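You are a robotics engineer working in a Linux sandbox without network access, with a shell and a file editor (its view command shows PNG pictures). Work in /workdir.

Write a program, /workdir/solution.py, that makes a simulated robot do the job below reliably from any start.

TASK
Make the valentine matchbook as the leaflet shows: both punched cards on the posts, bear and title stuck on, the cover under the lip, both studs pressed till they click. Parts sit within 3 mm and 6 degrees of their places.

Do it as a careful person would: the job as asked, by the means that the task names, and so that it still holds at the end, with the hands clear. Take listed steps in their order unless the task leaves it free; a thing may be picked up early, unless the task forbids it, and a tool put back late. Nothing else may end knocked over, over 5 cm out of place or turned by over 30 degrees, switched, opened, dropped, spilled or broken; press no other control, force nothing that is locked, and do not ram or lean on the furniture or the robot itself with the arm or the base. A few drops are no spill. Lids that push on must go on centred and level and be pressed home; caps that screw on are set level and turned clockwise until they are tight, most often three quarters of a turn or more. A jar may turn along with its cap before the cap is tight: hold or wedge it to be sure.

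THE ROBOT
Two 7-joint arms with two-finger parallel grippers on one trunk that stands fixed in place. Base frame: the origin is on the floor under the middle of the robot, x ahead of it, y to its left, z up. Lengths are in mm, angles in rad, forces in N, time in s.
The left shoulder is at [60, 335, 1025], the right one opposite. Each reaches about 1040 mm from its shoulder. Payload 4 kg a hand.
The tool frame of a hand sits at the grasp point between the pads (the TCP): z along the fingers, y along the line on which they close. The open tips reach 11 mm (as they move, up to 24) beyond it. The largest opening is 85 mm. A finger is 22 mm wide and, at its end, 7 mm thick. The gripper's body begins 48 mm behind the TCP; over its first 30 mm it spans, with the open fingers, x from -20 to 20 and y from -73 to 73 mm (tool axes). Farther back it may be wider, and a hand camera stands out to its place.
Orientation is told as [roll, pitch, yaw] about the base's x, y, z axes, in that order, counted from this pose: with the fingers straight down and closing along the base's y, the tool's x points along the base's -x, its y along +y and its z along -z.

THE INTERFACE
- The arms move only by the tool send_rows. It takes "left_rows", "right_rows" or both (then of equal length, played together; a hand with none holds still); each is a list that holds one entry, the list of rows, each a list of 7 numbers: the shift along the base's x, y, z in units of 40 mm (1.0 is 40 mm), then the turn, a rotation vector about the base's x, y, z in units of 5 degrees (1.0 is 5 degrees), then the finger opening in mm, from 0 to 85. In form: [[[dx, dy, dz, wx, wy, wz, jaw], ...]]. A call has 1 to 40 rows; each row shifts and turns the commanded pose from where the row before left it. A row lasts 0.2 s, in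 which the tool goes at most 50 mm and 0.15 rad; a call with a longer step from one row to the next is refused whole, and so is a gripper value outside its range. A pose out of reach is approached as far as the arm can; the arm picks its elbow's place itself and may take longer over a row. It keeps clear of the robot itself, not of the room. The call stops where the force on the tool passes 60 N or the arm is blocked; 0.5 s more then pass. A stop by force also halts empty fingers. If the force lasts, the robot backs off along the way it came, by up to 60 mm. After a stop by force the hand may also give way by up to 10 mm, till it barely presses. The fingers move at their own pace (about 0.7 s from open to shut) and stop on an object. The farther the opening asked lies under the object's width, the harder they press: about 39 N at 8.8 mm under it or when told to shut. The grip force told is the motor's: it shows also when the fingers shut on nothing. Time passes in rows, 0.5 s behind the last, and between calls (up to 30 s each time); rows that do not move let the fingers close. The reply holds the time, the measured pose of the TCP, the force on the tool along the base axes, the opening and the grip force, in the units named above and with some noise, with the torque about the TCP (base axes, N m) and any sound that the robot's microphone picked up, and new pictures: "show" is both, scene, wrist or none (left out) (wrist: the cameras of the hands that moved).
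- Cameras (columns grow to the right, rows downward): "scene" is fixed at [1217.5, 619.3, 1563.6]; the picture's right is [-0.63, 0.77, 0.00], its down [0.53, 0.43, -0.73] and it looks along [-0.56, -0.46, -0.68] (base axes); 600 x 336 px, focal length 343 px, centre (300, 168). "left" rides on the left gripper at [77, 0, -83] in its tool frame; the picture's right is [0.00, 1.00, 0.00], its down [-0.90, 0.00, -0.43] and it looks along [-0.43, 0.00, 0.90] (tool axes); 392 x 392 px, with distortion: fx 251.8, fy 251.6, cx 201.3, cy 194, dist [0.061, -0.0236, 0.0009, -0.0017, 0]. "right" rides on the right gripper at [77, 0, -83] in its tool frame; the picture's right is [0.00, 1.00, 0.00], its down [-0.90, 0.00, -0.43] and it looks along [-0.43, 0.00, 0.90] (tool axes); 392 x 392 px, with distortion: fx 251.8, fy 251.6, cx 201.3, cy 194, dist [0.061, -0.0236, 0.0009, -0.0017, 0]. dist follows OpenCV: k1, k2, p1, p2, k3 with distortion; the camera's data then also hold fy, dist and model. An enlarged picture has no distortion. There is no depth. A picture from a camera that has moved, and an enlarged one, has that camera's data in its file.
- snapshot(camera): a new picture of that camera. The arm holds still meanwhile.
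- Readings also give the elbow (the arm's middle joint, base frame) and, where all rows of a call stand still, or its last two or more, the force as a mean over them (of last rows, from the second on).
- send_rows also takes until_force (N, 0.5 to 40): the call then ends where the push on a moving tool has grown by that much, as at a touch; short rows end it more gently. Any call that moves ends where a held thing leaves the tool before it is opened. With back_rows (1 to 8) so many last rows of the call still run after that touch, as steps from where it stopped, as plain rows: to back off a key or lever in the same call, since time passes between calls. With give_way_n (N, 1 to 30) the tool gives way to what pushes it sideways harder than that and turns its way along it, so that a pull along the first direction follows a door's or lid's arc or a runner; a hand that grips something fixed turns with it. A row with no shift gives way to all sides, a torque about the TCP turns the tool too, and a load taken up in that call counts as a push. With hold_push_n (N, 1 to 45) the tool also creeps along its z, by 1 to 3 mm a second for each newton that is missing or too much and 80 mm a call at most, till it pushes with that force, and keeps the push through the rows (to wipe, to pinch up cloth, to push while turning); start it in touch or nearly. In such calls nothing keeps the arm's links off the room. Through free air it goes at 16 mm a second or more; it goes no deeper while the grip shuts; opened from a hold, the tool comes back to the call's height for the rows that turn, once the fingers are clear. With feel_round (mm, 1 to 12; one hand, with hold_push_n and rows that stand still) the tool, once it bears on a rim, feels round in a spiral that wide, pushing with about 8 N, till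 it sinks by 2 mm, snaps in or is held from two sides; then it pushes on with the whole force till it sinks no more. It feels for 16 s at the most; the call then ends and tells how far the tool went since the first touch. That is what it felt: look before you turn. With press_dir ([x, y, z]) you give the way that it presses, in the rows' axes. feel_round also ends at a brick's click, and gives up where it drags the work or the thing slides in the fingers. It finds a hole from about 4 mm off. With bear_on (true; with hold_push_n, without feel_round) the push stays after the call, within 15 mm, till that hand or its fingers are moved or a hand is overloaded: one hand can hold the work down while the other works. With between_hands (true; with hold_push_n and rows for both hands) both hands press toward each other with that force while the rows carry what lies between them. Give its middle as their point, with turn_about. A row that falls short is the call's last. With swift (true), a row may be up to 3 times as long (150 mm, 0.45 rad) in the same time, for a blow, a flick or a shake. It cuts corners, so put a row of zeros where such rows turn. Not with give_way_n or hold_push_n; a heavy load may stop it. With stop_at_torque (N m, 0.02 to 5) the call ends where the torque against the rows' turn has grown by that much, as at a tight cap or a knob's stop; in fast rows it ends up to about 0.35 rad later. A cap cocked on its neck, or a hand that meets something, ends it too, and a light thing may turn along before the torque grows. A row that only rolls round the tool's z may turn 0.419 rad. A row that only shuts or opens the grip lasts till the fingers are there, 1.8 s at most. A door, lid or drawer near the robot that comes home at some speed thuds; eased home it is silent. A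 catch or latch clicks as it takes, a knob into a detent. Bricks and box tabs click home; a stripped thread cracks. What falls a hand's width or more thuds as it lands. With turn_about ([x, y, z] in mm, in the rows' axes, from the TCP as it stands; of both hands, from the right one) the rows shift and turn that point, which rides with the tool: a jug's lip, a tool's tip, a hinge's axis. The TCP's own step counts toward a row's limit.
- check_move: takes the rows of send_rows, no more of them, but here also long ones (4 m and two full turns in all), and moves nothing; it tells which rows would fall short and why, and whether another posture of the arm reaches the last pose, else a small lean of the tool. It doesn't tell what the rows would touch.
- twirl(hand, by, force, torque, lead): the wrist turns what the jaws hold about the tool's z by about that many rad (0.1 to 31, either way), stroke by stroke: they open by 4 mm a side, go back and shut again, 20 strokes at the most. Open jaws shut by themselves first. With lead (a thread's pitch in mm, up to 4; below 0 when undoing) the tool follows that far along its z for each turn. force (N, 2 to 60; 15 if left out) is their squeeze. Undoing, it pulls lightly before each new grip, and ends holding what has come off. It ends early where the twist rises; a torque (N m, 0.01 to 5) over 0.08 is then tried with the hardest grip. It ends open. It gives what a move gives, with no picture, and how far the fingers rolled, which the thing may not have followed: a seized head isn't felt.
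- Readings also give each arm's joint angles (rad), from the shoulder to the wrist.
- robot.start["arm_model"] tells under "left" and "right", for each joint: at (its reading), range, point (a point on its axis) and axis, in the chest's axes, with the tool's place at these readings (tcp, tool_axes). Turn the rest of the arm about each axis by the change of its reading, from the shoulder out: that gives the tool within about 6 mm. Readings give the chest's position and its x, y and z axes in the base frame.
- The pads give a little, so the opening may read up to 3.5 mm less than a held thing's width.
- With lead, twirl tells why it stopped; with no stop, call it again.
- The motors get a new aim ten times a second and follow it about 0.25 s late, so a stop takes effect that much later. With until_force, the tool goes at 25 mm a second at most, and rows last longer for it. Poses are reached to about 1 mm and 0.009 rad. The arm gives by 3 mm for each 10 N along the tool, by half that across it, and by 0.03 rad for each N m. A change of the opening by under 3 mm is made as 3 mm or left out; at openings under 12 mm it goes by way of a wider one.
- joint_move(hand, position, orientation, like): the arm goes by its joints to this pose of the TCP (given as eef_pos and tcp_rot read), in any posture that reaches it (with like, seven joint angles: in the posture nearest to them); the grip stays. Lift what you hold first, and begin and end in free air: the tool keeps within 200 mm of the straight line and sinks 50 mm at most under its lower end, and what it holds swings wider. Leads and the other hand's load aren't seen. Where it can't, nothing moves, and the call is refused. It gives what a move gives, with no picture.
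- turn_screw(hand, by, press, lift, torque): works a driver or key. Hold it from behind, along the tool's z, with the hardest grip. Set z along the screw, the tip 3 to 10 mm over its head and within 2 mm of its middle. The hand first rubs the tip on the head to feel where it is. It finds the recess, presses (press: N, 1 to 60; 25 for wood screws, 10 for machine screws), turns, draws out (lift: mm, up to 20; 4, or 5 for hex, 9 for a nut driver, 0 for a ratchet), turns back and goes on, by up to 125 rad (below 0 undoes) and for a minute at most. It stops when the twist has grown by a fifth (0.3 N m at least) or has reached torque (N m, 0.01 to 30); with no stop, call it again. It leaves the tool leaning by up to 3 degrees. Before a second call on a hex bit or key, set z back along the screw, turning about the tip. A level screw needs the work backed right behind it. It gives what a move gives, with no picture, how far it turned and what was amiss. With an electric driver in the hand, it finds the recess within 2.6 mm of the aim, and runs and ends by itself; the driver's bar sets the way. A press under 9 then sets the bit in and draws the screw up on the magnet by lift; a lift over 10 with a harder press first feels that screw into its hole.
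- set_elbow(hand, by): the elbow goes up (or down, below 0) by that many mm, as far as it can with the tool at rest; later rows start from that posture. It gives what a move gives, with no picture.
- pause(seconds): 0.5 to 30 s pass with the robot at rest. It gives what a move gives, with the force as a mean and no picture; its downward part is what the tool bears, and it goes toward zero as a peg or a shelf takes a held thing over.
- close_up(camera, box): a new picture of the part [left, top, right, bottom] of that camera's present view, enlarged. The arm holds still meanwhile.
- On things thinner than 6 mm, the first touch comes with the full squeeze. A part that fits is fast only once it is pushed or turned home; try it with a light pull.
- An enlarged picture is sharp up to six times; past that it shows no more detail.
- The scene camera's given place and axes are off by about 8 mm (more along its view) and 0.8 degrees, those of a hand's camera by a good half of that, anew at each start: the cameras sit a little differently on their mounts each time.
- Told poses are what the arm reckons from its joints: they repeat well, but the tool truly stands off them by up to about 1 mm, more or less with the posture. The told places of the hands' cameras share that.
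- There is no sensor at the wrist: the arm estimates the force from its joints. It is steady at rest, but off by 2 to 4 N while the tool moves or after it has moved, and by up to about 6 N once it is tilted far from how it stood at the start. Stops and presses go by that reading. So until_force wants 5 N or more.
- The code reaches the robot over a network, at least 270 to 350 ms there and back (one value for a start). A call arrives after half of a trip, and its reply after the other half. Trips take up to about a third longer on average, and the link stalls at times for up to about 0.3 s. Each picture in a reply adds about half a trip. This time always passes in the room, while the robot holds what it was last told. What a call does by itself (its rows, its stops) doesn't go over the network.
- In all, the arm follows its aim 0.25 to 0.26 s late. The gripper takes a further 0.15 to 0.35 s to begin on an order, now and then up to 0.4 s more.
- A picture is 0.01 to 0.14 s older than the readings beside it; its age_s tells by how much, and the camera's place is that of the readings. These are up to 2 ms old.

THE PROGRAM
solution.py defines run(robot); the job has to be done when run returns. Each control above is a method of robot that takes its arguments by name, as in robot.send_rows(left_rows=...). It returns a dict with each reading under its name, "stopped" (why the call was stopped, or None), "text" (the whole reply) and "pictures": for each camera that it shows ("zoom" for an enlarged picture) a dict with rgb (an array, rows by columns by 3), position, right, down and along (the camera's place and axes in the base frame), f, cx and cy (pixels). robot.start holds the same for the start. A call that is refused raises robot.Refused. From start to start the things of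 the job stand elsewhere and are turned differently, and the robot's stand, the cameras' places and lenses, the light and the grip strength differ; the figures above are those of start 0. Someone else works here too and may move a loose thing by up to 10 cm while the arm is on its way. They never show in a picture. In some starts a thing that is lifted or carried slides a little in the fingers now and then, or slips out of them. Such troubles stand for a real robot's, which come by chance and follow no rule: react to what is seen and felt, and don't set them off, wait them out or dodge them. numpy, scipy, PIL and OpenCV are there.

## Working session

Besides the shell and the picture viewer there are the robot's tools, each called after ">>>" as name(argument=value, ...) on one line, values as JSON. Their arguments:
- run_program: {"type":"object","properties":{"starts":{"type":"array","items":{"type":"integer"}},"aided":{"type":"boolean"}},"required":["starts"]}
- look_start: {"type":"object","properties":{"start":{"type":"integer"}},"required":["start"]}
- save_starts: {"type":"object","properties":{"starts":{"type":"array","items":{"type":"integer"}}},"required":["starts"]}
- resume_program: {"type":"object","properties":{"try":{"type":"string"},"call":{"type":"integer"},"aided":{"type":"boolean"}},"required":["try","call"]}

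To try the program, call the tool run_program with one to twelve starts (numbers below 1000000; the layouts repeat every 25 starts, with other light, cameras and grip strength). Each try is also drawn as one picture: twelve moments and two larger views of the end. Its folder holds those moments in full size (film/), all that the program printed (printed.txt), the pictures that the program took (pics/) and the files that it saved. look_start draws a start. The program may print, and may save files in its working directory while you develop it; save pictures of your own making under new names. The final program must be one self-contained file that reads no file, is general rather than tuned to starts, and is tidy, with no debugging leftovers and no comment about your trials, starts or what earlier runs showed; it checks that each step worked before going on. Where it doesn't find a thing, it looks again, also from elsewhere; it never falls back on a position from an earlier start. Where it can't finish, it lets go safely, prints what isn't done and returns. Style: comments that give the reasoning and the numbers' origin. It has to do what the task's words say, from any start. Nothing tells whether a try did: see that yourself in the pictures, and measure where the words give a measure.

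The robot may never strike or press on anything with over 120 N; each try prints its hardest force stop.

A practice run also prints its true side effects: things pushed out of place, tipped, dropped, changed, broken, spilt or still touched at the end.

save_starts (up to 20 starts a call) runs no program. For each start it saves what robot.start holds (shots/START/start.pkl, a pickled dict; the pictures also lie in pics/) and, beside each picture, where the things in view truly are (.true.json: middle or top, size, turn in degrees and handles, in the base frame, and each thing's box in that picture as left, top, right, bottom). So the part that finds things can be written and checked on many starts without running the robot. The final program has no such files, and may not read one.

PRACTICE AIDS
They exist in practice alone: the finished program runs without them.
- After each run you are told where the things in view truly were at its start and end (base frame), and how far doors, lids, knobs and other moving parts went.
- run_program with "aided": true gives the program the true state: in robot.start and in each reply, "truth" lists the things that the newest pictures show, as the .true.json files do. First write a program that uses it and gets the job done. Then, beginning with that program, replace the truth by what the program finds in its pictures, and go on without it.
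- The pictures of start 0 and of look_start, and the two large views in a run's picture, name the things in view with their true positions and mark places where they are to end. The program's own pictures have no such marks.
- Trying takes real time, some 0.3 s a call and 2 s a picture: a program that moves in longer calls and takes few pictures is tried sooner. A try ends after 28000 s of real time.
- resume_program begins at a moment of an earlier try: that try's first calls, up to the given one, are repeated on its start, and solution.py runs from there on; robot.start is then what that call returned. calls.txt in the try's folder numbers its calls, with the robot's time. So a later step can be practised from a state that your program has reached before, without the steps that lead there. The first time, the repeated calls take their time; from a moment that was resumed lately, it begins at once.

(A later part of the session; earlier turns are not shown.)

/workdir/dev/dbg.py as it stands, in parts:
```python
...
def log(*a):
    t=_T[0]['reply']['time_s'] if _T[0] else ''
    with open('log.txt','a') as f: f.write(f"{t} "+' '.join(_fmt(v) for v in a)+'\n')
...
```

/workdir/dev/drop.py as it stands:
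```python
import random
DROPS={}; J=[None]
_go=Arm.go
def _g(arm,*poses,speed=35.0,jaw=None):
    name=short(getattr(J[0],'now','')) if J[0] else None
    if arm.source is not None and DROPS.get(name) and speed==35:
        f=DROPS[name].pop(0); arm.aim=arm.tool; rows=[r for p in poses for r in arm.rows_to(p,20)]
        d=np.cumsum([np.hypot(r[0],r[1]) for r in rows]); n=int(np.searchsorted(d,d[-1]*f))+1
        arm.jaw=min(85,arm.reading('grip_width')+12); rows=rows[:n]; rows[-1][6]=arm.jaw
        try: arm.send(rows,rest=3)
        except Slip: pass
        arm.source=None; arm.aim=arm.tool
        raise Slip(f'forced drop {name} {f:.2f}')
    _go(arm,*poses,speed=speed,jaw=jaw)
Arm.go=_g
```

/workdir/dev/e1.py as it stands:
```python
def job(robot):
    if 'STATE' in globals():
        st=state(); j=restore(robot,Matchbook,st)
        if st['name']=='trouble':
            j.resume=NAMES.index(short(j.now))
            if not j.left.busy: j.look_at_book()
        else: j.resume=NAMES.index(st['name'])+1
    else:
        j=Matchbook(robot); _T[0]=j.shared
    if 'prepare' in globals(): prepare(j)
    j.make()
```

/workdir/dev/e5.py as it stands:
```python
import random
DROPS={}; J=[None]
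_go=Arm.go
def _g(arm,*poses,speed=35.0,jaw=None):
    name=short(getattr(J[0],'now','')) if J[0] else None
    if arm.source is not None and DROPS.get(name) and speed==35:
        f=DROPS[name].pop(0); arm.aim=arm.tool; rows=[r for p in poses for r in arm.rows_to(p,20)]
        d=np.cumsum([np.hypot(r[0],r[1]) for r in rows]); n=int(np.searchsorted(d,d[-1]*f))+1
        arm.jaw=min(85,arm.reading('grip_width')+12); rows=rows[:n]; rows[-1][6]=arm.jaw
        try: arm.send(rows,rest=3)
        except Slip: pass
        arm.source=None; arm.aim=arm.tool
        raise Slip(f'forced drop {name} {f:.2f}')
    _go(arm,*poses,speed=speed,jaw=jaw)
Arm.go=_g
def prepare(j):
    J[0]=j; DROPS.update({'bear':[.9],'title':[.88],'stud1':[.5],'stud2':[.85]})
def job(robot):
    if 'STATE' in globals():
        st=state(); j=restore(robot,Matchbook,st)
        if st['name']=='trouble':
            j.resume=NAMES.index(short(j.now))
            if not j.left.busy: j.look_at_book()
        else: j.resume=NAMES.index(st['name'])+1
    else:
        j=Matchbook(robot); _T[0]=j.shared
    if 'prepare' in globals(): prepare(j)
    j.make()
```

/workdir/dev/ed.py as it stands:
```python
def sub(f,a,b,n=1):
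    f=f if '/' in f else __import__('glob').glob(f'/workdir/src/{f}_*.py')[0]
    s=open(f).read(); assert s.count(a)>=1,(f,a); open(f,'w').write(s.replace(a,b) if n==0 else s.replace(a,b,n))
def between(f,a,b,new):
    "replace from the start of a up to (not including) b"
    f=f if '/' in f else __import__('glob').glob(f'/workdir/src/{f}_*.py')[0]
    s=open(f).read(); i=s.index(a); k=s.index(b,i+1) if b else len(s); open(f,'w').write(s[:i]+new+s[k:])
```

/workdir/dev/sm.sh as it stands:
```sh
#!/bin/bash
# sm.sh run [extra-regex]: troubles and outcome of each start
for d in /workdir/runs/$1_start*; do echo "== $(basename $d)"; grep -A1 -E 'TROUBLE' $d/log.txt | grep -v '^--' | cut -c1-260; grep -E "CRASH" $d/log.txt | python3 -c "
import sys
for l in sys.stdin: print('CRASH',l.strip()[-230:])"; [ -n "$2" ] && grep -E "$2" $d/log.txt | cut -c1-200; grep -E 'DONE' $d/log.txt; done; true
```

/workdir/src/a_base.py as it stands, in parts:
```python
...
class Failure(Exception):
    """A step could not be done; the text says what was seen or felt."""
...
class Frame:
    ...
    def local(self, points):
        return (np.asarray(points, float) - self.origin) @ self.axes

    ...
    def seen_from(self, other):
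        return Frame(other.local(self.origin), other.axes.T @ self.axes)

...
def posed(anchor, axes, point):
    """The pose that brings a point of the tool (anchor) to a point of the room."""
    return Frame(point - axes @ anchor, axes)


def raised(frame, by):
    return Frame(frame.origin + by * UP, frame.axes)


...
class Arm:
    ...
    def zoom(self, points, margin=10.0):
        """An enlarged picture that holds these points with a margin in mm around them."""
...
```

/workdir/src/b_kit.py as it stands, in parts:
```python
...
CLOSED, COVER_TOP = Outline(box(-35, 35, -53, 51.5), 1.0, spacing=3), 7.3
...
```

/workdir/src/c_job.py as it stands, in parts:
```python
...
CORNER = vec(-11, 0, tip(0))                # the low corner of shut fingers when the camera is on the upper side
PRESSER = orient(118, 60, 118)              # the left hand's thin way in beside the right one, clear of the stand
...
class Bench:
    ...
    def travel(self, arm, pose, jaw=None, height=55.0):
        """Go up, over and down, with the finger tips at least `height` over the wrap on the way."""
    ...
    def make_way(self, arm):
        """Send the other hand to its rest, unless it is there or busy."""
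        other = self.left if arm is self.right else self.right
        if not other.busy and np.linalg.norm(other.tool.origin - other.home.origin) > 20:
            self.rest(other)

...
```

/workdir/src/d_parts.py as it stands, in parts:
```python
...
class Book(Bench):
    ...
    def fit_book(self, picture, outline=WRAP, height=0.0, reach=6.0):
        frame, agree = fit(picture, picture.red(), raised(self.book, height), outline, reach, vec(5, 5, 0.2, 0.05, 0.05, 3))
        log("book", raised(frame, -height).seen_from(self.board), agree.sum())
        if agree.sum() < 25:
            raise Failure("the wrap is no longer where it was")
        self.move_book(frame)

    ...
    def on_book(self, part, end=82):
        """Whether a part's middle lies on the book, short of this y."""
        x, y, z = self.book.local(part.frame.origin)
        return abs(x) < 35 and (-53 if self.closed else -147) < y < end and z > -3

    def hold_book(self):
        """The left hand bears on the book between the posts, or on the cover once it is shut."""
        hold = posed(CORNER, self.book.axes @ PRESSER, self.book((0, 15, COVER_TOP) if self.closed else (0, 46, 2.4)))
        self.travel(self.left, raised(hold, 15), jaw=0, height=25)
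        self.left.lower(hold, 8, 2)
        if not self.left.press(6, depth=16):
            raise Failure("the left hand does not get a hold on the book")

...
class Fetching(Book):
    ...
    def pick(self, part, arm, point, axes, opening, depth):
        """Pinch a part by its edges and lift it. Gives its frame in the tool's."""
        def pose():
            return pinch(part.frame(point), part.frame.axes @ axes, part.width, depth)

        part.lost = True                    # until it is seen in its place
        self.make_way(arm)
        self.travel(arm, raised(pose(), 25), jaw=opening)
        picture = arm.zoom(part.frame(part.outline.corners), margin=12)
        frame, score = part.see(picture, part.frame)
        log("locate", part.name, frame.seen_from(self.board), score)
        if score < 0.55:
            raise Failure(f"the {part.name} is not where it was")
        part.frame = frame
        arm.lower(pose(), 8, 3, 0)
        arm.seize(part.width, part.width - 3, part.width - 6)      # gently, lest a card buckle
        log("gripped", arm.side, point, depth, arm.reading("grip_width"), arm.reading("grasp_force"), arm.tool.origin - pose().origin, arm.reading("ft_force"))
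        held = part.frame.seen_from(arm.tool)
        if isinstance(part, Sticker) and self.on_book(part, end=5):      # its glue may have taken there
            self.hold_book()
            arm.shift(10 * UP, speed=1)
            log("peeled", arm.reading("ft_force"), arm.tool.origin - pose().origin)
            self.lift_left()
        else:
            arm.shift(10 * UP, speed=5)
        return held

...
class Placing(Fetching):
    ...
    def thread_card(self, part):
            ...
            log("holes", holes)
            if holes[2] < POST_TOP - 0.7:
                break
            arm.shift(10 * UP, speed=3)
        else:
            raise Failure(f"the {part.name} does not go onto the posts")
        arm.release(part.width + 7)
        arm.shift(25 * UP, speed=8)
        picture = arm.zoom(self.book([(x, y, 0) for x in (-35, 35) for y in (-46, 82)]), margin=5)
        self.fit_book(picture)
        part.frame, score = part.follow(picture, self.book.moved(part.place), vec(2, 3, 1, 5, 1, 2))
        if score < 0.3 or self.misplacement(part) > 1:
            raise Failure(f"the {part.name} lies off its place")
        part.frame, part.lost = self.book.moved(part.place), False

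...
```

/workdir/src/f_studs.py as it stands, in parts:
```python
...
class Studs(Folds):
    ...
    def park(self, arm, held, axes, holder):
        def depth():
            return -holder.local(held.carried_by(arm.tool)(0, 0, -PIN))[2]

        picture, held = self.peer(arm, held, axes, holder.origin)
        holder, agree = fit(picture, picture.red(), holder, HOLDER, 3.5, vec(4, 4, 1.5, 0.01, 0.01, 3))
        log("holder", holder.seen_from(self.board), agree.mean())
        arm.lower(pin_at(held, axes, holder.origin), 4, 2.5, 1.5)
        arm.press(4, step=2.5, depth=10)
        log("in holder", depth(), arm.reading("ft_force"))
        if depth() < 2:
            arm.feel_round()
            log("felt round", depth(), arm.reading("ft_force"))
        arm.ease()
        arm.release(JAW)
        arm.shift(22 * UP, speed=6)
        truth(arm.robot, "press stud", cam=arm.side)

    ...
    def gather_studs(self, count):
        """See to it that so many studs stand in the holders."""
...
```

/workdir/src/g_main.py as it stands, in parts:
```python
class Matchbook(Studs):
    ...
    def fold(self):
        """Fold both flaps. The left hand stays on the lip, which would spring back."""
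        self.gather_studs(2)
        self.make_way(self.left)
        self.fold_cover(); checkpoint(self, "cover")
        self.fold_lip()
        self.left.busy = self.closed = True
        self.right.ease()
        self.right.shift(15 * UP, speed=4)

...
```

```bash
cd /workdir; cp -r src /tmp/src_050; python3 - <<'P'
import sys; sys.path.insert(0,'dev')
from ed import *
between('d','    def hold_book(self):','        self.travel(self.left, raised(hold, 15)','''    def hold_book(self, part=None):
        """The left hand bears on the shut cover, between the posts, or beside a part that lies there."""
        x, y, _ = self.book.local(part.frame.origin) if part else (0, 0, 0)
        spot = (0, 15, COVER_TOP) if self.closed else (0, 46, 2.4) if y < 5 else (x - 24 if x > -4 else x + 24, y + 20, 2.4)
        hold = posed(CORNER, self.book.axes @ PRESSER, self.book(spot))
''')
sub('d','''        if isinstance(part, Sticker) and self.on_book(part, end=5):      # its glue may have taken there
            self.hold_book()
''','''        if isinstance(part, Sticker) and self.on_book(part, end=55):    # its glue may have taken there
            self.hold_book(part)
''')
sub('d','''        picture = arm.zoom(self.book([(x, y, 0) for x in (-35, 35) for y in (-46, 82)]), margin=5)
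        self.fit_book(picture)
        part.frame, score''','''        self.check_card(arm, part)

    def check_card(self, arm, part):
        picture = arm.zoom(self.book([(x, y, 0) for x in (-35, 35) for y in (-46, 82)]), margin=5)
        self.fit_book(picture)
        part.frame, score''')
sub('g','''        self.gather_studs(2)
        self.make_way(self.left)
''','''        self.check_card(self.right, self.parts[1])      # sticking the bear on may have lifted it
        self.gather_studs(2)
        self.make_way(self.left)
''')
sub('f','''        log("holder", holder.seen_from(self.board), agree.mean())
''','''        log("holder", holder.seen_from(self.board), agree.mean())
        if agree.mean() < 0.5:
            raise Failure("the holder is not where it should be")
''')
s=open('dev/drop.py').read().replace("speed==35","speed in(35,12)"); open('dev/drop.py','w').write(s)
for f in('e4','e5'):
    s=open(f'dev/{f}.py').read().replace("speed==35","speed in(35,12)"); open(f'dev/{f}.py','w').write(s)
P
sed -n '/^def prepare/,/^def job/p' dev/e5.py; dev/build.sh dev/e1.py; grep -n "follow(picture, self.book.moved(part.place)" -B4 -A5 src/d_parts.py
```

```text
def prepare(j):
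    J[0]=j; DROPS.update({'bear':[.9],'title':[.88],'stud1':[.5],'stud2':[.85]})
def job(robot):
309-
310-    def check_card(self, arm, part):
311-        picture = arm.zoom(self.book([(x, y, 0) for x in (-35, 35) for y in (-46, 82)]), margin=5)
312-        self.fit_book(picture)
313:        part.frame, score = part.follow(picture, self.book.moved(part.place), vec(2, 3, 1, 5, 1, 2))
314-        if score < 0.3 or self.misplacement(part) > 1:
315-            raise Failure(f"the {part.name} lies off its place")
316-        part.frame, part.lost = self.book.moved(part.place), False
317-
318-    def stick(self, part):
```

>>> run_program(starts=[50,51,52,53,54,55,56,57,58,59,60,61], aided=true)

```text
start 50: the program ran to its end; ended at 783 s after 387 calls; force stops 0; side effects: none; picture: runs/051_start50/film.png
truly, at the start (base frame, mm): blue punched card middle [675.0, 155.0, 771.0], turned 178.0 degrees; pink punched card middle [675.0, -275.0, 771.0], turned -178.0 degrees; padded bear sticker middle [580.0, 138.0, 771.0], turned 180.0 degrees; padded title sticker middle [580.0, -295.0, 771.0], turned 180.0 degrees; red press stud middle [496.0, -331.0, 757.0], turned -90.0 degrees; red press stud middle [743.0, -141.0, 758.0], turned -2.0 degrees; matchbook wrap front cover middle [640.0, -133.0, 768.0], turned to -0.0 degrees (shut 90.0, open 0.0); matchbook wrap spine middle [640.0, -86.0, 768.0], turned to -0.0 degrees (shut 90.0, open 0.0); grey project board middle [635.0, -60.0, 760.0], turned -90.0 degrees; matchbook wrap middle [640.0, -30.0, 768.0], turned 180.0 degrees; matchbook wrap foot fold middle [640.0, 26.0, 768.0], turned to 0.0 degrees (shut 90.0, open 0.0); matchbook wrap lip middle [640.0, 41.0, 768.0], turned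 to 0.0 degrees (shut 90.0, open 0.0); floral card scrap middle [836.0, -204.0, 756.0], turned -92.0 degrees
truly, at the end (base frame, mm): blue punched card middle [638.0, -26.0, 770.0], turned 178.0 degrees; pink punched card middle [638.0, -26.0, 771.0], turned 178.0 degrees; padded bear sticker middle [639.0, -36.0, 773.0], turned 177.0 degrees; padded title sticker middle [637.0, -64.0, 777.0], turned 179.0 degrees; matchbook leaflet middle [635.0, 478.0, 883.0], turned -95.0 degrees
truly, parts that move: matchbook wrap front cover turns from 90 (shut) to 0 (open) degrees: -0 at the start, -0 to 101.3 on the way, 98.5 at the end; matchbook wrap spine turns from 90 (shut) to 0 (open) degrees: -0 at the start, -2.4 to 118.6 on the way, 80.9 at the end; matchbook wrap foot fold turns from 90 (shut) to 0 (open) degrees: 0 at the start, -0.2 to 112.1 on the way, 100.8 at the end; matchbook wrap lip turns from 90 (shut) to 0 (open) degrees: 0 at the start, 0 to 97.1 on the way, 77.1 at the end; punch lever turns from 0 (shut) to 13 (open) degrees: -0 at the start, -0 to -0 on the way, -0 at the end

start 51: the program ran to its end; ended at 718 s after 367 calls; force stops 0; side effects: none; picture: runs/051_start51/film.png
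truly, at the start (base frame, mm): blue punched card middle [675.0, 155.0, 771.0], turned 178.0 degrees; pink punched card middle [675.0, -275.0, 771.0], turned -178.0 degrees; padded bear sticker middle [580.0, 138.0, 771.0], turned 180.0 degrees; padded title sticker middle [580.0, -295.0, 771.0], turned 180.0 degrees; red press stud middle [588.0, 52.0, 766.0], turned -38.0 degrees; red press stud middle [722.0, -56.0, 766.0], turned 81.0 degrees; matchbook leaflet middle [633.0, 479.0, 883.0], turned -95.0 degrees; matchbook wrap lip middle [640.0, 41.0, 768.0], turned to 0.0 degrees (shut 90.0, open 0.0); matchbook wrap foot fold middle [640.0, 26.0, 768.0], turned to 0.0 degrees (shut 90.0, open 0.0); matchbook wrap front cover middle [640.0, -133.0, 768.0], turned to -0.0 degrees (shut 90.0, open 0.0); matchbook wrap spine middle [640.0, -86.0, 768.0], turned to -0.0 degrees (shut 90.0, open 0.0); matchbook wrap middle [640.0, -30.0, 768.0], turned 180.0 degrees; grey project board middle [635.0, -60.0, 760.0], turned -90.0 degrees; pink library card middle [835.0, 335.0, 750.0], turned -86.0 degrees
truly, at the end (base frame, mm): blue punched card middle [645.0, -24.0, 770.0], turned 179.0 degrees; padded bear sticker middle [645.0, -34.0, 773.0], turned 179.0 degrees; padded title sticker middle [645.0, -61.0, 777.0], turned 179.0 degrees; red press stud middle [628.0, 17.0, 780.0], turned -66.0 degrees; red press stud middle [664.0, 16.0, 780.0], turned 81.0 degrees; matchbook leaflet middle [633.0, 479.0, 883.0], turned -95.0 degrees
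truly, parts that move: matchbook wrap lip turns from 90 (shut) to 0 (open) degrees: 0 at the start, 0 to 95.9 on the way, 76.9 at the end; matchbook wrap foot fold turns from 90 (shut) to 0 (open) degrees: 0 at the start, 0 to 117.1 on the way, 101.1 at the end; matchbook wrap front cover turns from 90 (shut) to 0 (open) degrees: -0 at the start, -0 to 96.2 on the way, 91.7 at the end; matchbook wrap spine turns from 90 (shut) to 0 (open) degrees: -0 at the start, -1.9 to 118.8 on the way, 87.8 at the end

start 52: the program ran to its end; ended at 748 s after 376 calls; force stops 0; side effects: none; picture: runs/051_start52/film.png
truly, at the start (base frame, mm): blue punched card middle [725.0, 155.0, 771.0], turned 178.0 degrees; pink punched card middle [725.0, -275.0, 771.0], turned -178.0 degrees; padded bear sticker middle [630.0, 139.0, 771.0], turned -180.0 degrees; padded title sticker middle [630.0, -295.0, 771.0], turned -180.0 degrees; red press stud middle [571.0, -313.0, 758.0], turned -37.0 degrees; red press stud middle [774.0, -146.0, 766.0], turned -28.0 degrees; matchbook wrap lip middle [690.0, 41.0, 768.0], turned to 0.0 degrees (shut 90.0, open 0.0); matchbook wrap foot fold middle [690.0, 26.0, 768.0], turned to 0.0 degrees (shut 90.0, open 0.0); matchbook wrap middle [690.0, -30.0, 768.0], turned -180.0 degrees; matchbook leaflet middle [668.0, 481.0, 883.0], turned -88.0 degrees; grey project board middle [685.0, -60.0, 760.0], turned -90.0 degrees; matchbook wrap spine middle [690.0, -85.0, 768.0], turned to -0.0 degrees (shut 90.0, open 0.0)
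truly, at the end (base frame, mm): blue punched card middle [691.0, -27.0, 770.0], turned 179.0 degrees; padded bear sticker middle [691.0, -37.0, 773.0], turned 179.0 degrees; padded title sticker middle [689.0, -67.0, 777.0], turned 179.0 degrees; red press stud middle [673.0, 15.0, 780.0], turned 8.0 degrees; red press stud middle [709.0, 14.0, 780.0], turned -28.0 degrees; matchbook leaflet middle [668.0, 481.0, 883.0], turned -88.0 degrees
truly, parts that move: matchbook wrap lip turns from 90 (shut) to 0 (open) degrees: 0 at the start, 0 to 84.9 on the way, 76.5 at the end; matchbook wrap foot fold turns from 90 (shut) to 0 (open) degrees: 0 at the start, 0 to 113 on the way, 101.4 at the end; matchbook wrap spine turns from 90 (shut) to 0 (open) degrees: -0 at the start, -1.7 to 118.7 on the way, 68.8 at the end; matchbook wrap front cover turns from 90 (shut) to 0 (open) degrees: -0 at the start, -0 to 115.2 on the way, 110.3 at the end

start 53: the program ran to its end; ended at 774 s after 391 calls; force stops 0; side effects: none; picture: runs/051_start53/film.png
truly, at the start (base frame, mm): blue punched card middle [725.0, 205.0, 771.0], turned 178.0 degrees; pink punched card middle [725.0, -225.0, 771.0], turned -178.0 degrees; padded bear sticker middle [630.0, 188.0, 771.0], turned 180.0 degrees; padded title sticker middle [630.0, -245.0, 771.0], turned 180.0 degrees; red press stud middle [618.0, 60.0, 766.0], turned -164.0 degrees; red press stud middle [748.0, -58.0, 766.0], turned 66.0 degrees; matchbook wrap front cover middle [690.0, -83.0, 768.0], turned to -0.0 degrees (shut 90.0, open 0.0); matchbook wrap spine middle [690.0, -36.0, 768.0], turned to -0.0 degrees (shut 90.0, open 0.0); grey project board middle [685.0, -10.0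, 760.0], turned -90.0 degrees; matchbook wrap middle [690.0, 20.0, 768.0], turned 180.0 degrees; matchbook leaflet middle [710.0, 557.0, 883.0], turned -90.0 degrees; matchbook wrap foot fold middle [690.0, 76.0, 768.0], turned to 0.0 degrees (shut 90.0, open 0.0); matchbook wrap lip middle [690.0, 91.0, 768.0], turned to 0.0 degrees (shut 90.0, open 0.0)
truly, at the end (base frame, mm): blue punched card middle [691.0, 25.0, 770.0], turned 179.0 degrees; padded bear sticker middle [690.0, 15.0, 773.0], turned 177.0 degrees; padded title sticker middle [690.0, -12.0, 777.0], turned 179.0 degrees; red press stud middle [674.0, 66.0, 780.0], turned -165.0 degrees; red press stud middle [710.0, 65.0, 780.0], turned 30.0 degrees; matchbook leaflet middle [710.0, 557.0, 883.0], turned -90.0 degrees
truly, parts that move: matchbook wrap front cover turns from 90 (shut) to 0 (open) degrees: -0 at the start, -0.7 to 95.1 on the way, 89.1 at the end; matchbook wrap spine turns from 90 (shut) to 0 (open) degrees: -0 at the start, -1 to 119.1 on the way, 90.4 at the end; matchbook wrap foot fold turns from 90 (shut) to 0 (open) degrees: 0 at the start, -0.4 to 115.5 on the way, 101.3 at the end; matchbook wrap lip turns from 90 (shut) to 0 (open) degrees: 0 at the start, -3.6 to 90.7 on the way, 76.6 at the end

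start 54: the program ran to its end; ended at 729 s after 376 calls; force stops 0; side effects: none; picture: runs/051_start54/film.png
truly, at the start (base frame, mm): blue punched card middle [725.0, 105.0, 771.0], turned 178.0 degrees; pink punched card middle [725.0, -325.0, 771.0], turned -178.0 degrees; padded bear sticker middle [630.0, 88.0, 771.0], turned 180.0 degrees; padded title sticker middle [630.0, -345.0, 771.0], turned 180.0 degrees; red press stud middle [773.0, -144.0, 766.0], turned 110.0 degrees; red press stud middle [587.0, -185.0, 766.0], turned -156.0 degrees; matchbook leaflet middle [682.0, 408.0, 883.0], turned -93.0 degrees; matchbook wrap lip middle [690.0, -9.0, 768.0], turned to 0.0 degrees (shut 90.0, open 0.0); matchbook wrap foot fold middle [690.0, -24.0, 768.0], turned to 0.0 degrees (shut 90.0, open 0.0); matchbook wrap front cover middle [690.0, -183.0, 768.0], turned to -0.0 degrees (shut 90.0, open 0.0); matchbook wrap spine middle [690.0, -136.0, 768.0], turned to -0.0 degrees (shut 90.0, open 0.0); matchbook wrap middle [690.0, -80.0, 768.0], turned 180.0 degrees; grey project board middle [685.0, -110.0, 760.0], turned -90.0 degrees
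truly, at the end (base frame, mm): blue punched card middle [692.0, -80.0, 770.0], turned 179.0 degrees; padded bear sticker middle [692.0, -90.0, 773.0], turned 179.0 degrees; padded title sticker middle [691.0, -116.0, 777.0], turned 179.0 degrees; red press stud middle [710.0, -39.0, 780.0], turned 112.0 degrees; matchbook leaflet middle [682.0, 408.0, 883.0], turned -93.0 degrees
truly, parts that move: matchbook wrap lip turns from 90 (shut) to 0 (open) degrees: 0 at the start, 0 to 95.9 on the way, 76.6 at the end; matchbook wrap foot fold turns from 90 (shut) to 0 (open) degrees: 0 at the start, -0.1 to 116.6 on the way, 101.3 at the end; matchbook wrap front cover turns from 90 (shut) to 0 (open) degrees: -0 at the start, -0 to 96.2 on the way, 89.5 at the end; matchbook wrap spine turns from 90 (shut) to 0 (open) degrees: -0 at the start, -2.1 to 118.7 on the way, 90 at the end; punch lever turns from 0 (shut) to 13 (open) degrees: -0 at the start, -0 to -0 on the way, -0 at the end

start 55: the program ran to its end; ended at 735 s after 376 calls; force stops 0; side effects: none; picture: runs/051_start55/film.png
truly, at the start (base frame, mm): blue punched card middle [675.0, 105.0, 771.0], turned 178.0 degrees; pink punched card middle [675.0, -325.0, 771.0], turned -178.0 degrees; padded bear sticker middle [580.0, 88.0, 771.0], turned 180.0 degrees; padded title sticker middle [580.0, -345.0, 771.0], turned 180.0 degrees; red press stud middle [562.0, -80.0, 766.0], turned -27.0 degrees; red press stud middle [588.0, -216.0, 766.0], turned -161.0 degrees; matchbook leaflet middle [636.0, 398.0, 883.0], turned -97.0 degrees; matchbook wrap spine middle [640.0, -136.0, 768.0], turned to -0.0 degrees (shut 90.0, open 0.0); matchbook wrap front cover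 middle [640.0, -183.0, 768.0], turned to -0.0 degrees (shut 90.0, open 0.0); matchbook wrap middle [640.0, -80.0, 768.0], turned 180.0 degrees; grey project board middle [635.0, -110.0, 760.0], turned -90.0 degrees; matchbook wrap lip middle [640.0, -9.0, 768.0], turned to 0.0 degrees (shut 90.0, open 0.0); matchbook wrap foot fold middle [640.0, -24.0, 768.0], turned to 0.0 degrees (shut 90.0, open 0.0); pink library card middle [835.0, 285.0, 750.0], turned -86.0 degrees
truly, at the end (base frame, mm): padded title sticker middle [640.0, -117.0, 777.0], turned 179.0 degrees; red press stud middle [658.0, -37.0, 780.0], turned -28.0 degrees; red press stud middle [622.0, -36.0, 780.0], turned -101.0 degrees; matchbook leaflet middle [636.0, 398.0, 883.0], turned -97.0 degrees
truly, parts that move: matchbook wrap spine turns from 90 (shut) to 0 (open) degrees: -0 at the start, -1.7 to 118.8 on the way, 70.7 at the end; matchbook wrap front cover turns from 90 (shut) to 0 (open) degrees: -0 at the start, -0 to 112.8 on the way, 108.5 at the end; matchbook wrap lip turns from 90 (shut) to 0 (open) degrees: 0 at the start, 0 to 94.6 on the way, 76.8 at the end; matchbook wrap foot fold turns from 90 (shut) to 0 (open) degrees: 0 at the start, 0 to 113.9 on the way, 101.1 at the end; punch lever turns from 0 (shut) to 13 (open) degrees: -0 at the start, -0 to -0 on the way, -0 at the end; heart matchbook cover turns from 0 (shut) to 165 (open) degrees: -0 at the start, -0 to -0 on the way, -0 at the end

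start 56: the program ran to its end; ended at 876 s after 436 calls; force stops 0; side effects: none; picture: runs/051_start56/film.png
truly, at the start (base frame, mm): blue punched card middle [725.0, 155.0, 771.0], turned 178.0 degrees; pink punched card middle [725.0, -275.0, 771.0], turned -178.0 degrees; padded bear sticker middle [630.0, 138.0, 771.0], turned 180.0 degrees; padded title sticker middle [630.0, -295.0, 771.0], turned 180.0 degrees; matchbook leaflet middle [686.0, 461.0, 883.0], turned -83.0 degrees; matchbook wrap lip middle [690.0, 41.0, 768.0], turned to 0.0 degrees (shut 90.0, open 0.0); matchbook wrap foot fold middle [690.0, 26.0, 768.0], turned to 0.0 degrees (shut 90.0, open 0.0); matchbook wrap middle [690.0, -30.0, 768.0], turned 180.0 degrees; grey project board middle [685.0, -60.0, 760.0], turned -90.0 degrees
truly, at the end (base frame, mm): pink punched card middle [694.0, -26.0, 771.0], turned 179.0 degrees; padded title sticker middle [693.0, -62.0, 777.0], turned 178.0 degrees; red press stud middle [712.0, 15.0, 780.0], turned 9.0 degrees; red press stud middle [676.0, 16.0, 780.0], turned 80.0 degrees; matchbook leaflet middle [686.0, 461.0, 883.0], turned -83.0 degrees
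truly, parts that move: matchbook wrap lip turns from 90 (shut) to 0 (open) degrees: 0 at the start, -3.3 to 95.6 on the way, 76.9 at the end; matchbook wrap foot fold turns from 90 (shut) to 0 (open) degrees: 0 at the start, 0 to 119.7 on the way, 101 at the end; matchbook wrap spine turns from 90 (shut) to 0 (open) degrees: -0 at the start, -1.8 to 118.4 on the way, 87.2 at the end; matchbook wrap front cover turns from 90 (shut) to 0 (open) degrees: -0 at the start, -0.1 to 95.4 on the way, 92.3 at the end; heart matchbook cover turns from 0 (shut) to 165 (open) degrees: -0 at the start, -0 to -0 on the way, -0 at the end

start 57: the program ran to its end; ended at 706 s after 365 calls; force stops 0; side effects: none; picture: runs/051_start57/film.png
truly, at the start (base frame, mm): blue punched card middle [725.0, 105.0, 771.0], turned 178.0 degrees; pink punched card middle [725.0, -325.0, 771.0], turned -178.0 degrees; padded bear sticker middle [630.0, 88.0, 771.0], turned 180.0 degrees; padded title sticker middle [630.0, -345.0, 771.0], turned 180.0 degrees; red press stud middle [568.0, 30.0, 758.0], turned -79.0 degrees; red press stud middle [609.0, -179.0, 766.0], turned -145.0 degrees; matchbook wrap spine middle [690.0, -136.0, 768.0], turned to -0.0 degrees (shut 90.0, open 0.0); matchbook wrap middle [690.0, -80.0, 768.0], turned 180.0 degrees; matchbook wrap front cover middle [690.0, -183.0, 768.0], turned to -0.0 degrees (shut 90.0, open 0.0); grey project board middle [685.0, -110.0, 760.0], turned -90.0 degrees; matchbook wrap foot fold middle [690.0, -24.0, 768.0], turned to 0.0 degrees (shut 90.0, open 0.0); matchbook wrap lip middle [690.0, -9.0, 768.0], turned to 0.0 degrees (shut 90.0, open 0.0); matchbook leaflet middle [668.0,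 439.0, 883.0], turned -91.0 degrees
truly, at the end (base frame, mm): blue punched card middle [693.0, -77.0, 770.0], turned -180.0 degrees; padded bear sticker middle [693.0, -87.0, 773.0], turned -180.0 degrees; padded title sticker middle [693.0, -114.0, 777.0], turned 179.0 degrees; red press stud middle [711.0, -36.0, 780.0], turned -49.0 degrees; red press stud middle [675.0, -36.0, 780.0], turned -145.0 degrees; matchbook leaflet middle [668.0, 439.0, 883.0], turned -91.0 degrees
truly, parts that move: matchbook wrap spine turns from 90 (shut) to 0 (open) degrees: -0 at the start, -2.2 to 119.4 on the way, 82.3 at the end; matchbook wrap front cover turns from 90 (shut) to 0 (open) degrees: -0 at the start, -0 to 98.6 on the way, 97.2 at the end; matchbook wrap foot fold turns from 90 (shut) to 0 (open) degrees: 0 at the start, 0 to 111.2 on the way, 101.1 at the end; matchbook wrap lip turns from 90 (shut) to 0 (open) degrees: 0 at the start, -2.6 to 88.5 on the way, 76.8 at the end

start 58: the program ran to its end; ended at 825 s after 410 calls; force stops 0; side effects: none; picture: runs/051_start58/film.png
truly, at the start (base frame, mm): blue punched card middle [675.0, 205.0, 771.0], turned 178.0 degrees; pink punched card middle [675.0, -225.0, 771.0], turned -178.0 degrees; padded bear sticker middle [580.0, 188.0, 771.0], turned 180.0 degrees; padded title sticker middle [580.0, -245.0, 771.0], turned 180.0 degrees; red press stud middle [750.0, 113.0, 758.0], turned -97.0 degrees; matchbook leaflet middle [643.0, 542.0, 883.0], turned -87.0 degrees; matchbook wrap spine middle [640.0, -36.0, 768.0], turned to -0.0 degrees (shut 90.0, open 0.0); matchbook wrap front cover middle [640.0, -83.0, 768.0], turned to -0.0 degrees (shut 90.0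, open 0.0); matchbook wrap middle [640.0, 20.0, 768.0], turned 180.0 degrees; grey project board middle [635.0, -10.0, 760.0], turned -90.0 degrees; matchbook wrap foot fold middle [640.0, 76.0, 768.0], turned to 0.0 degrees (shut 90.0, open 0.0); matchbook wrap lip middle [640.0, 91.0, 768.0], turned to 0.0 degrees (shut 90.0, open 0.0)
truly, at the end (base frame, mm): padded title sticker middle [643.0, -13.0, 777.0], turned 179.0 degrees; red press stud middle [626.0, 65.0, 780.0], turned 173.0 degrees; red press stud middle [662.0, 65.0, 780.0], turned -26.0 degrees; matchbook leaflet middle [643.0, 542.0, 883.0], turned -87.0 degrees
truly, parts that move: matchbook wrap spine turns from 90 (shut) to 0 (open) degrees: -0 at the start, -1.8 to 118.9 on the way, 85.4 at the end; matchbook wrap front cover turns from 90 (shut) to 0 (open) degrees: -0 at the start, -0 to 96 on the way, 94.1 at the end; matchbook wrap foot fold turns from 90 (shut) to 0 (open) degrees: 0 at the start, 0 to 106.8 on the way, 100.1 at the end; matchbook wrap lip turns from 90 (shut) to 0 (open) degrees: 0 at the start, 0 to 94.4 on the way, 78 at the end; punch lever turns from 0 (shut) to 13 (open) degrees: -0 at the start, -0 to -0 on the way, -0 at the end; heart matchbook cover turns from 0 (shut) to 165 (open) degrees: -0 at the start, -0 to -0 on the way, -0 at the end

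start 59: the program ran to its end; ended at 747 s after 383 calls; force stops 0; side effects: none; picture: runs/051_start59/film.png
truly, at the start (base frame, mm): blue punched card middle [725.0, 155.0, 771.0], turned 178.0 degrees; pink punched card middle [725.0, -275.0, 771.0], turned -178.0 degrees; padded bear sticker middle [630.0, 138.0, 771.0], turned 180.0 degrees; padded title sticker middle [630.0, -295.0, 771.0], turned 180.0 degrees; red press stud middle [575.0, -262.0, 758.0], turned 89.0 degrees; red press stud middle [576.0, 52.0, 758.0], turned -87.0 degrees; matchbook wrap front cover middle [690.0, -133.0, 768.0], turned to -0.0 degrees (shut 90.0, open 0.0); matchbook wrap spine middle [690.0, -86.0, 768.0], turned to -0.0 degrees (shut 90.0, open 0.0); grey project board middle [685.0, -60.0, 760.0], turned -90.0 degrees; matchbook wrap middle [690.0, -30.0, 768.0], turned 180.0 degrees; matchbook wrap foot fold middle [690.0, 26.0, 768.0], turned to 0.0 degrees (shut 90.0, open 0.0); matchbook wrap lip middle [690.0, 41.0, 768.0], turned to 0.0 degrees (shut 90.0, open 0.0)
truly, at the end (base frame, mm): blue punched card middle [692.0, -25.0, 770.0], turned -180.0 degrees; padded bear sticker middle [692.0, -34.0, 773.0], turned 179.0 degrees; padded title sticker middle [692.0, -61.0, 777.0], turned -179.0 degrees; red press stud middle [674.0, 16.0, 780.0], turned -11.0 degrees; matchbook leaflet middle [677.0, 492.0, 883.0], turned -91.0 degrees
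truly, parts that move: matchbook wrap front cover turns from 90 (shut) to 0 (open) degrees: -0 at the start, -0 to 97.2 on the way, 95.8 at the end; matchbook wrap spine turns from 90 (shut) to 0 (open) degrees: -0 at the start, -1.5 to 118.9 on the way, 83.7 at the end; matchbook wrap foot fold turns from 90 (shut) to 0 (open) degrees: 0 at the start, 0 to 113.7 on the way, 101 at the end; matchbook wrap lip turns from 90 (shut) to 0 (open) degrees: 0 at the start, 0 to 95.7 on the way, 76.9 at the end

start 60: the program ran to its end; ended at 1012 s after 507 calls; force stops 0; side effects: none; picture: runs/051_start60/film.png
truly, at the start (base frame, mm): blue punched card middle [675.0, 155.0, 771.0], turned 178.0 degrees; pink punched card middle [675.0, -275.0, 771.0], turned -178.0 degrees; padded bear sticker middle [580.0, 138.0, 771.0], turned 180.0 degrees; padded title sticker middle [580.0, -295.0, 771.0], turned 180.0 degrees; red press stud middle [543.0, 54.0, 766.0], turned -96.0 degrees; red press stud middle [613.0, 99.0, 766.0], turned 103.0 degrees; matchbook wrap front cover middle [640.0, -133.0, 768.0], turned to -0.0 degrees (shut 90.0, open 0.0); matchbook wrap spine middle [640.0, -86.0, 768.0], turned to -0.0 degrees (shut 90.0, open 0.0); matchbook wrap middle [640.0, -30.0, 768.0], turned 180.0 degrees; grey project board middle [635.0, -60.0, 760.0], turned -90.0 degrees; matchbook wrap foot fold middle [640.0, 26.0, 768.0], turned to 0.0 degrees (shut 90.0, open 0.0); matchbook wrap lip middle [640.0, 41.0, 768.0], turned to 0.0 degrees (shut 90.0, open 0.0); matchbook leaflet middle [643.0, 484.0, 883.0], turned -95.0 degrees; floral card scrap middle [836.0, -204.0, 756.0], turned -92.0 degrees
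truly, at the end (base frame, mm): blue punched card middle [646.0, -28.0, 770.0], turned 180.0 degrees; padded bear sticker middle [646.0, -37.0, 773.0], turned 179.0 degrees; padded title sticker middle [646.0, -66.0, 777.0], turned 179.0 degrees; red press stud middle [664.0, 13.0, 780.0], turned -98.0 degrees; red press stud middle [628.0, 13.0, 780.0], turned -131.0 degrees; matchbook leaflet middle [643.0, 484.0, 883.0], turned -95.0 degrees
truly, parts that move: matchbook wrap front cover turns from 90 (shut) to 0 (open) degrees: -0 at the start, -0 to 103.6 on the way, 101 at the end; matchbook wrap spine turns from 90 (shut) to 0 (open) degrees: -0 at the start, -2.1 to 118.6 on the way, 78.4 at the end; matchbook wrap foot fold turns from 90 (shut) to 0 (open) degrees: 0 at the start, -0.8 to 121 on the way, 101.2 at the end; matchbook wrap lip turns from 90 (shut) to 0 (open) degrees: 0 at the start, -4.4 to 86.9 on the way, 76.7 at the end; punch lever turns from 0 (shut) to 13 (open) degrees: -0 at the start, -0 to -0 on the way, -0 at the end

start 61: the program ran to its end; ended at 739 s after 368 calls; force stops 0; side effects: none; picture: runs/051_start61/film.png
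truly, at the start (base frame, mm): blue punched card middle [725.0, 105.0, 771.0], turned 178.0 degrees; pink punched card middle [725.0, -325.0, 771.0], turned -178.0 degrees; padded bear sticker middle [630.0, 88.0, 771.0], turned 180.0 degrees; padded title sticker middle [630.0, -345.0, 771.0], turned 180.0 degrees; red press stud middle [769.0, -140.0, 766.0], turned 17.0 degrees; red press stud middle [609.0, -65.0, 766.0], turned -20.0 degrees; matchbook leaflet middle [663.0, 400.0, 883.0], turned -93.0 degrees; matchbook wrap lip middle [690.0, -9.0, 768.0], turned to 0.0 degrees (shut 90.0, open 0.0); matchbook wrap foot fold middle [690.0, -24.0, 768.0], turned to 0.0 degrees (shut 90.0, open 0.0); matchbook wrap middle [690.0, -80.0, 768.0], turned 180.0 degrees; matchbook wrap front cover middle [690.0, -183.0, 768.0], turned to -0.0 degrees (shut 90.0, open 0.0); matchbook wrap spine middle [690.0, -136.0, 768.0], turned to -0.0 degrees (shut 90.0, open 0.0); grey project board middle [685.0, -110.0, 760.0], turned -90.0 degrees
truly, at the end (base frame, mm): blue punched card middle [693.0, -80.0, 770.0], turned 180.0 degrees; padded bear sticker middle [693.0, -90.0, 773.0], turned 179.0 degrees; padded title sticker middle [692.0, -117.0, 777.0], turned 180.0 degrees; red press stud middle [710.0, -38.0, 780.0], turned 16.0 degrees; red press stud middle [674.0, -38.0, 780.0], turned -21.0 degrees; matchbook leaflet middle [663.0, 400.0, 883.0], turned -93.0 degrees
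truly, parts that move: matchbook wrap lip turns from 90 (shut) to 0 (open) degrees: 0 at the start, 0 to 86.8 on the way, 76.3 at the end; matchbook wrap foot fold turns from 90 (shut) to 0 (open) degrees: 0 at the start, 0 to 117.7 on the way, 101.6 at the end; matchbook wrap front cover turns from 90 (shut) to 0 (open) degrees: -0 at the start, -0 to 95.9 on the way, 93.7 at the end; matchbook wrap spine turns from 90 (shut) to 0 (open) degrees: -0 at the start, -2.1 to 118.4 on the way, 85.7 at the end
```

```bash
cd /workdir; dev/sm.sh 051 'misplaced (pink|bear|title)'; grep -h HINGE runs/051_start5[25]/log.txt | cut -c1-160
```

```text
== 051_start50
391.7 misplaced pink card <[-0.3, -0.05, -0.88] y0.07 t0.1>
394.7 misplaced bear <[-61.51, 175.58, -0.48] y1.04 t0.0>
459.1 misplaced bear <[0.5, -1.0, 0.0] y0.00 t0.0>
459.1 misplaced pink card <[-0.47, 0.06, 0.14] y0.02 t1.2>
705.1 misplaced title <[-50.78, -232.75, -5.76] y1.81 t0.0>
773.5 misplaced title <[0.0, -0.5, 0.0] y0.75 t0.0>
773.5 DONE
== 051_start51
333.8 misplaced pink card <[0.52, 0.09, -0.34] y0.19 t0.0>
336.7 misplaced bear <[-60.2, 175.41, -0.56] y0.73 t0.0>
402.9 misplaced bear <[0.0, 0.0, 0.0] y0.75 t0.0>
402.9 misplaced pink card <[0.39, 0.41, 0.36] y0.11 t1.0>
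648.1 misplaced title <[-59.7, -234.51, -5.66] y0.99 t0.0>
708.5 misplaced title <[-0.0, 0.5, 0.0] y0.00 t0.0>
708.5 DONE
== 051_start52
345.6 misplaced pink card <[-0.3, -0.29, -0.71] y0.54 t0.5>
348.2 misplaced bear <[-60.29, 175.97, -0.42] y0.56 t0.0>
420.4 misplaced bear <[0.5, -0.0, 0.0] y0.75 t0.0>
420.4 misplaced pink card <[-0.52, 0.15, -0.42] y0.35 t1.1>
668.7 misplaced title <[-58.04, -232.53, -5.74] y0.64 t0.0>
738.7 misplaced title <[-1.5, -2.0, 0.0] y-0.00 t0.0>
738.7 DONE
== 051_start53
192.9 TROUBLE no stud is to be seen where one should be
192.9    TRUE red press stud:[615, -140, 770] y-164.0 t0 | red press stud:[759, -134, 765] y-48.0 t90
379.0 misplaced pink card <[-0.2, 0.25, -0.33] y-0.02 t0.1>
381.9 misplaced bear <[-59.46, 176.74, -0.55] y0.58 t0.0>
449.2 misplaced bear <[0.0, 0.5, 0.0] y-0.75 t0.0>
449.2 misplaced pink card <[-0.05, 0.27, 0.5] y0.22 t0.9>
702.9 misplaced title <[-58.84, -232.5, -5.82] y0.67 t0.0>
764.6 misplaced title <[-0.5, 1.5, 0.0] y0.00 t0.0>
764.6 DONE
== 051_start54
317.9 misplaced pink card <[-0.46, 0.59, -0.2] y-0.27 t1.6>
320.8 misplaced bear <[-59.73, 176.41, -0.58] y0.48 t0.0>
392.4 misplaced bear <[0.5, 0.0, 0.0] y0.00 t0.0>
392.4 misplaced pink card <[0.33, 0.3, 0.06] y0.06 t1.7>
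656.7 misplaced title <[-54.71, -231.88, -5.8] y1.15 t0.0>
720.1 misplaced title <[0.0, 0.0, 0.0] y-0.00 t0.0>
720.1 DONE
== 051_start55
347.2 misplaced pink card <[0.01, -0.39, -0.03] y0.25 t0.9>
350.0 misplaced bear <[-58.83, 176.51, -0.55] y0.47 t0.0>
417.6 misplaced bear <[0.0, -0.5, 0.0] y0.00 t0.0>
417.6 misplaced pink card <[-0.26, -0.02, 0.05] y-0.26 t1.0>
659.9 misplaced title <[-57.37, -230.65, -5.88] y0.41 t0.0>
726.8 misplaced title <[0.5, -1.0, 0.0] y-0.00 t0.0>
726.8 DONE
== 051_start56
139.3 TROUBLE no stud is to be seen where one should be
139.3    TRUE red press stud:[762, -36, 764] y-3.0 t42 | red press stud:[783, -214, 766] y63.0 t0
222.3 TROUBLE no stud is to be seen where one should be
222.3    TRUE red press stud:[615, -190, 770] y80.0 t0 | red press stud:[763, -36, 764] y-3.0 t42
485.9 misplaced pink card <[-0.68, -0.35, -0.11] y-1.00 t0.2>
488.9 misplaced bear <[-58.9, 176.71, -0.6] y0.43 t0.0>
555.8 misplaced bear <[0.5, 0.5, 0.0] y0.00 t0.0>
555.8 misplaced pink card <[-0.63, -0.56, 1.55] y-0.74 t3.9>
804.0 misplaced title <[-57.86, -235.07, -5.89] y1.19 t0.0>
866.4 misplaced title <[-0.0, -0.5, 0.0] y-0.75 t0.0>
866.4 DONE
== 051_start57
319.8 misplaced pink card <[0.41, 0.33, -0.32] y0.24 t0.2>
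322.7 misplaced bear <[-60.16, 174.86, -0.49] y0.51 t0.0>
387.9 misplaced bear <[-0.5, 0.0, 0.0] y0.00 t0.0>
387.9 misplaced pink card <[0.41, 0.69, -0.02] y0.22 t0.7>
632.8 misplaced title <[-59.42, -234.31, -5.79] y0.28 t0.0>
696.7 misplaced title <[-0.5, -0.5, 0.0] y-0.75 t0.0>
696.7 DONE
== 051_start58
435.4 misplaced pink card <[-0.37, -0.01, -0.22] y0.17 t0.1>
438.2 misplaced bear <[-60.57, 176.37, -0.56] y0.64 t0.0>
501.4 misplaced bear <[0.0, 0.0, 0.0] y-0.00 t0.0>
501.4 misplaced pink card <[-0.5, 0.19, 1.14] y0.05 t1.4>
749.1 misplaced title <[-53.21, -235.72, -5.84] y1.59 t0.0>
815.2 misplaced title <[1.0, -1.0, 0.0] y0.00 t0.0>
815.2 DONE
== 051_start59
358.9 misplaced pink card <[0.05, -0.1, -0.69] y-0.06 t0.9>
361.9 misplaced bear <[-59.12, 175.85, -0.57] y0.13 t0.0>
427.2 misplaced bear <[-0.0, 0.5, 0.0] y-0.75 t0.0>
427.2 misplaced pink card <[-0.06, -0.16, 0.35] y0.15 t2.6>
676.0 misplaced title <[-61.62, -234.77, -5.97] y-0.24 t0.0>
737.8 misplaced title <[-1.0, 0.5, 0.0] y-0.00 t0.0>
737.8 DONE
== 051_start60
217.1 TROUBLE something slipped out of the right hand
217.1    TRUE red press stud:[564, -190, 770] y-96.0 t0 | red press stud:[576, 0, 766] y100.0 t180
666.0 TROUBLE something slipped out of the right hand
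666.0    TRUE red press stud:[565, -189, 770] y-96.0 t0 | red press stud:[568, -211, 766] y112.0 t180
442.3 misplaced pink card <[0.24, -0.69, -0.77] y0.27 t0.4>
445.1 misplaced bear <[-62.2, 176.67, -0.43] y0.89 t0.0>
512.4 misplaced bear <[0.0, 0.0, 0.0] y-0.00 t0.0>
512.4 misplaced pink card <[0.31, -0.57, -0.89] y0.27 t0.6>
921.0 misplaced title <[-62.22, -230.43, -5.78] y0.54 t0.0>
989.9 misplaced title <[0.5, -0.5, 0.0] y-0.00 t0.0>
989.9 DONE
== 051_start61
334.3 misplaced pink card <[0.35, 0.03, -0.04] y0.25 t0.3>
337.2 misplaced bear <[-60.38, 176.86, -0.53] y0.62 t0.0>
406.1 misplaced bear <[0.5, 0.0, 0.0] y0.00 t0.0>
406.1 misplaced pink card <[0.31, 0.43, 0.26] y0.31 t0.8>
660.8 misplaced title <[-59.93, -228.92, -5.72] y0.44 t0.0>
729.2 misplaced title <[0.5, 0.0, 0.0] y-0.00 t0.0>
729.2 DONE
507.4    HINGE cover down spine 87.4 cover 93.8 foot 0.2 lip -0.0 | [690.0, -31.0, 768.0] y-180.0 t0
553.4    HINGE lip down spine 88.0 cover 93.2 foot 97.5 lip 84.9 | [690.0, -30.0, 768.0] y-180.0 t0
607.9    HINGE stud 1 spine 87.8 cover 92.5 foot 101.2 lip 80.6 | [691.0, -29.0, 768.0] y180.0 t0
738.7    HINGE end spine 68.8 cover 110.3 foot 101.4 lip 76.5 | [691.0, -29.0, 768.0] y179.0 t0
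500.3    HINGE cover down spine 87.1 cover 94.1 foot 0.2 lip -0.0 | [639.0, -81.0, 768.0] y-180.0 t0
546.1    HINGE lip down spine 87.6 cover 93.5 foot 87.5 lip 94.6 | [640.0, -80.0, 768.0] y180.0 t0
597.9    HINGE stud 1 spine None cover 94.1 foot 91.1 lip 93.3 | [639.0, -80.0, 768.0] y180.0 t0
726.8    HINGE end spine 70.7 cover 108.5 foot 101.1 lip 76.8 | [640.0, -80.0, 768.0] y179.0 t0
```

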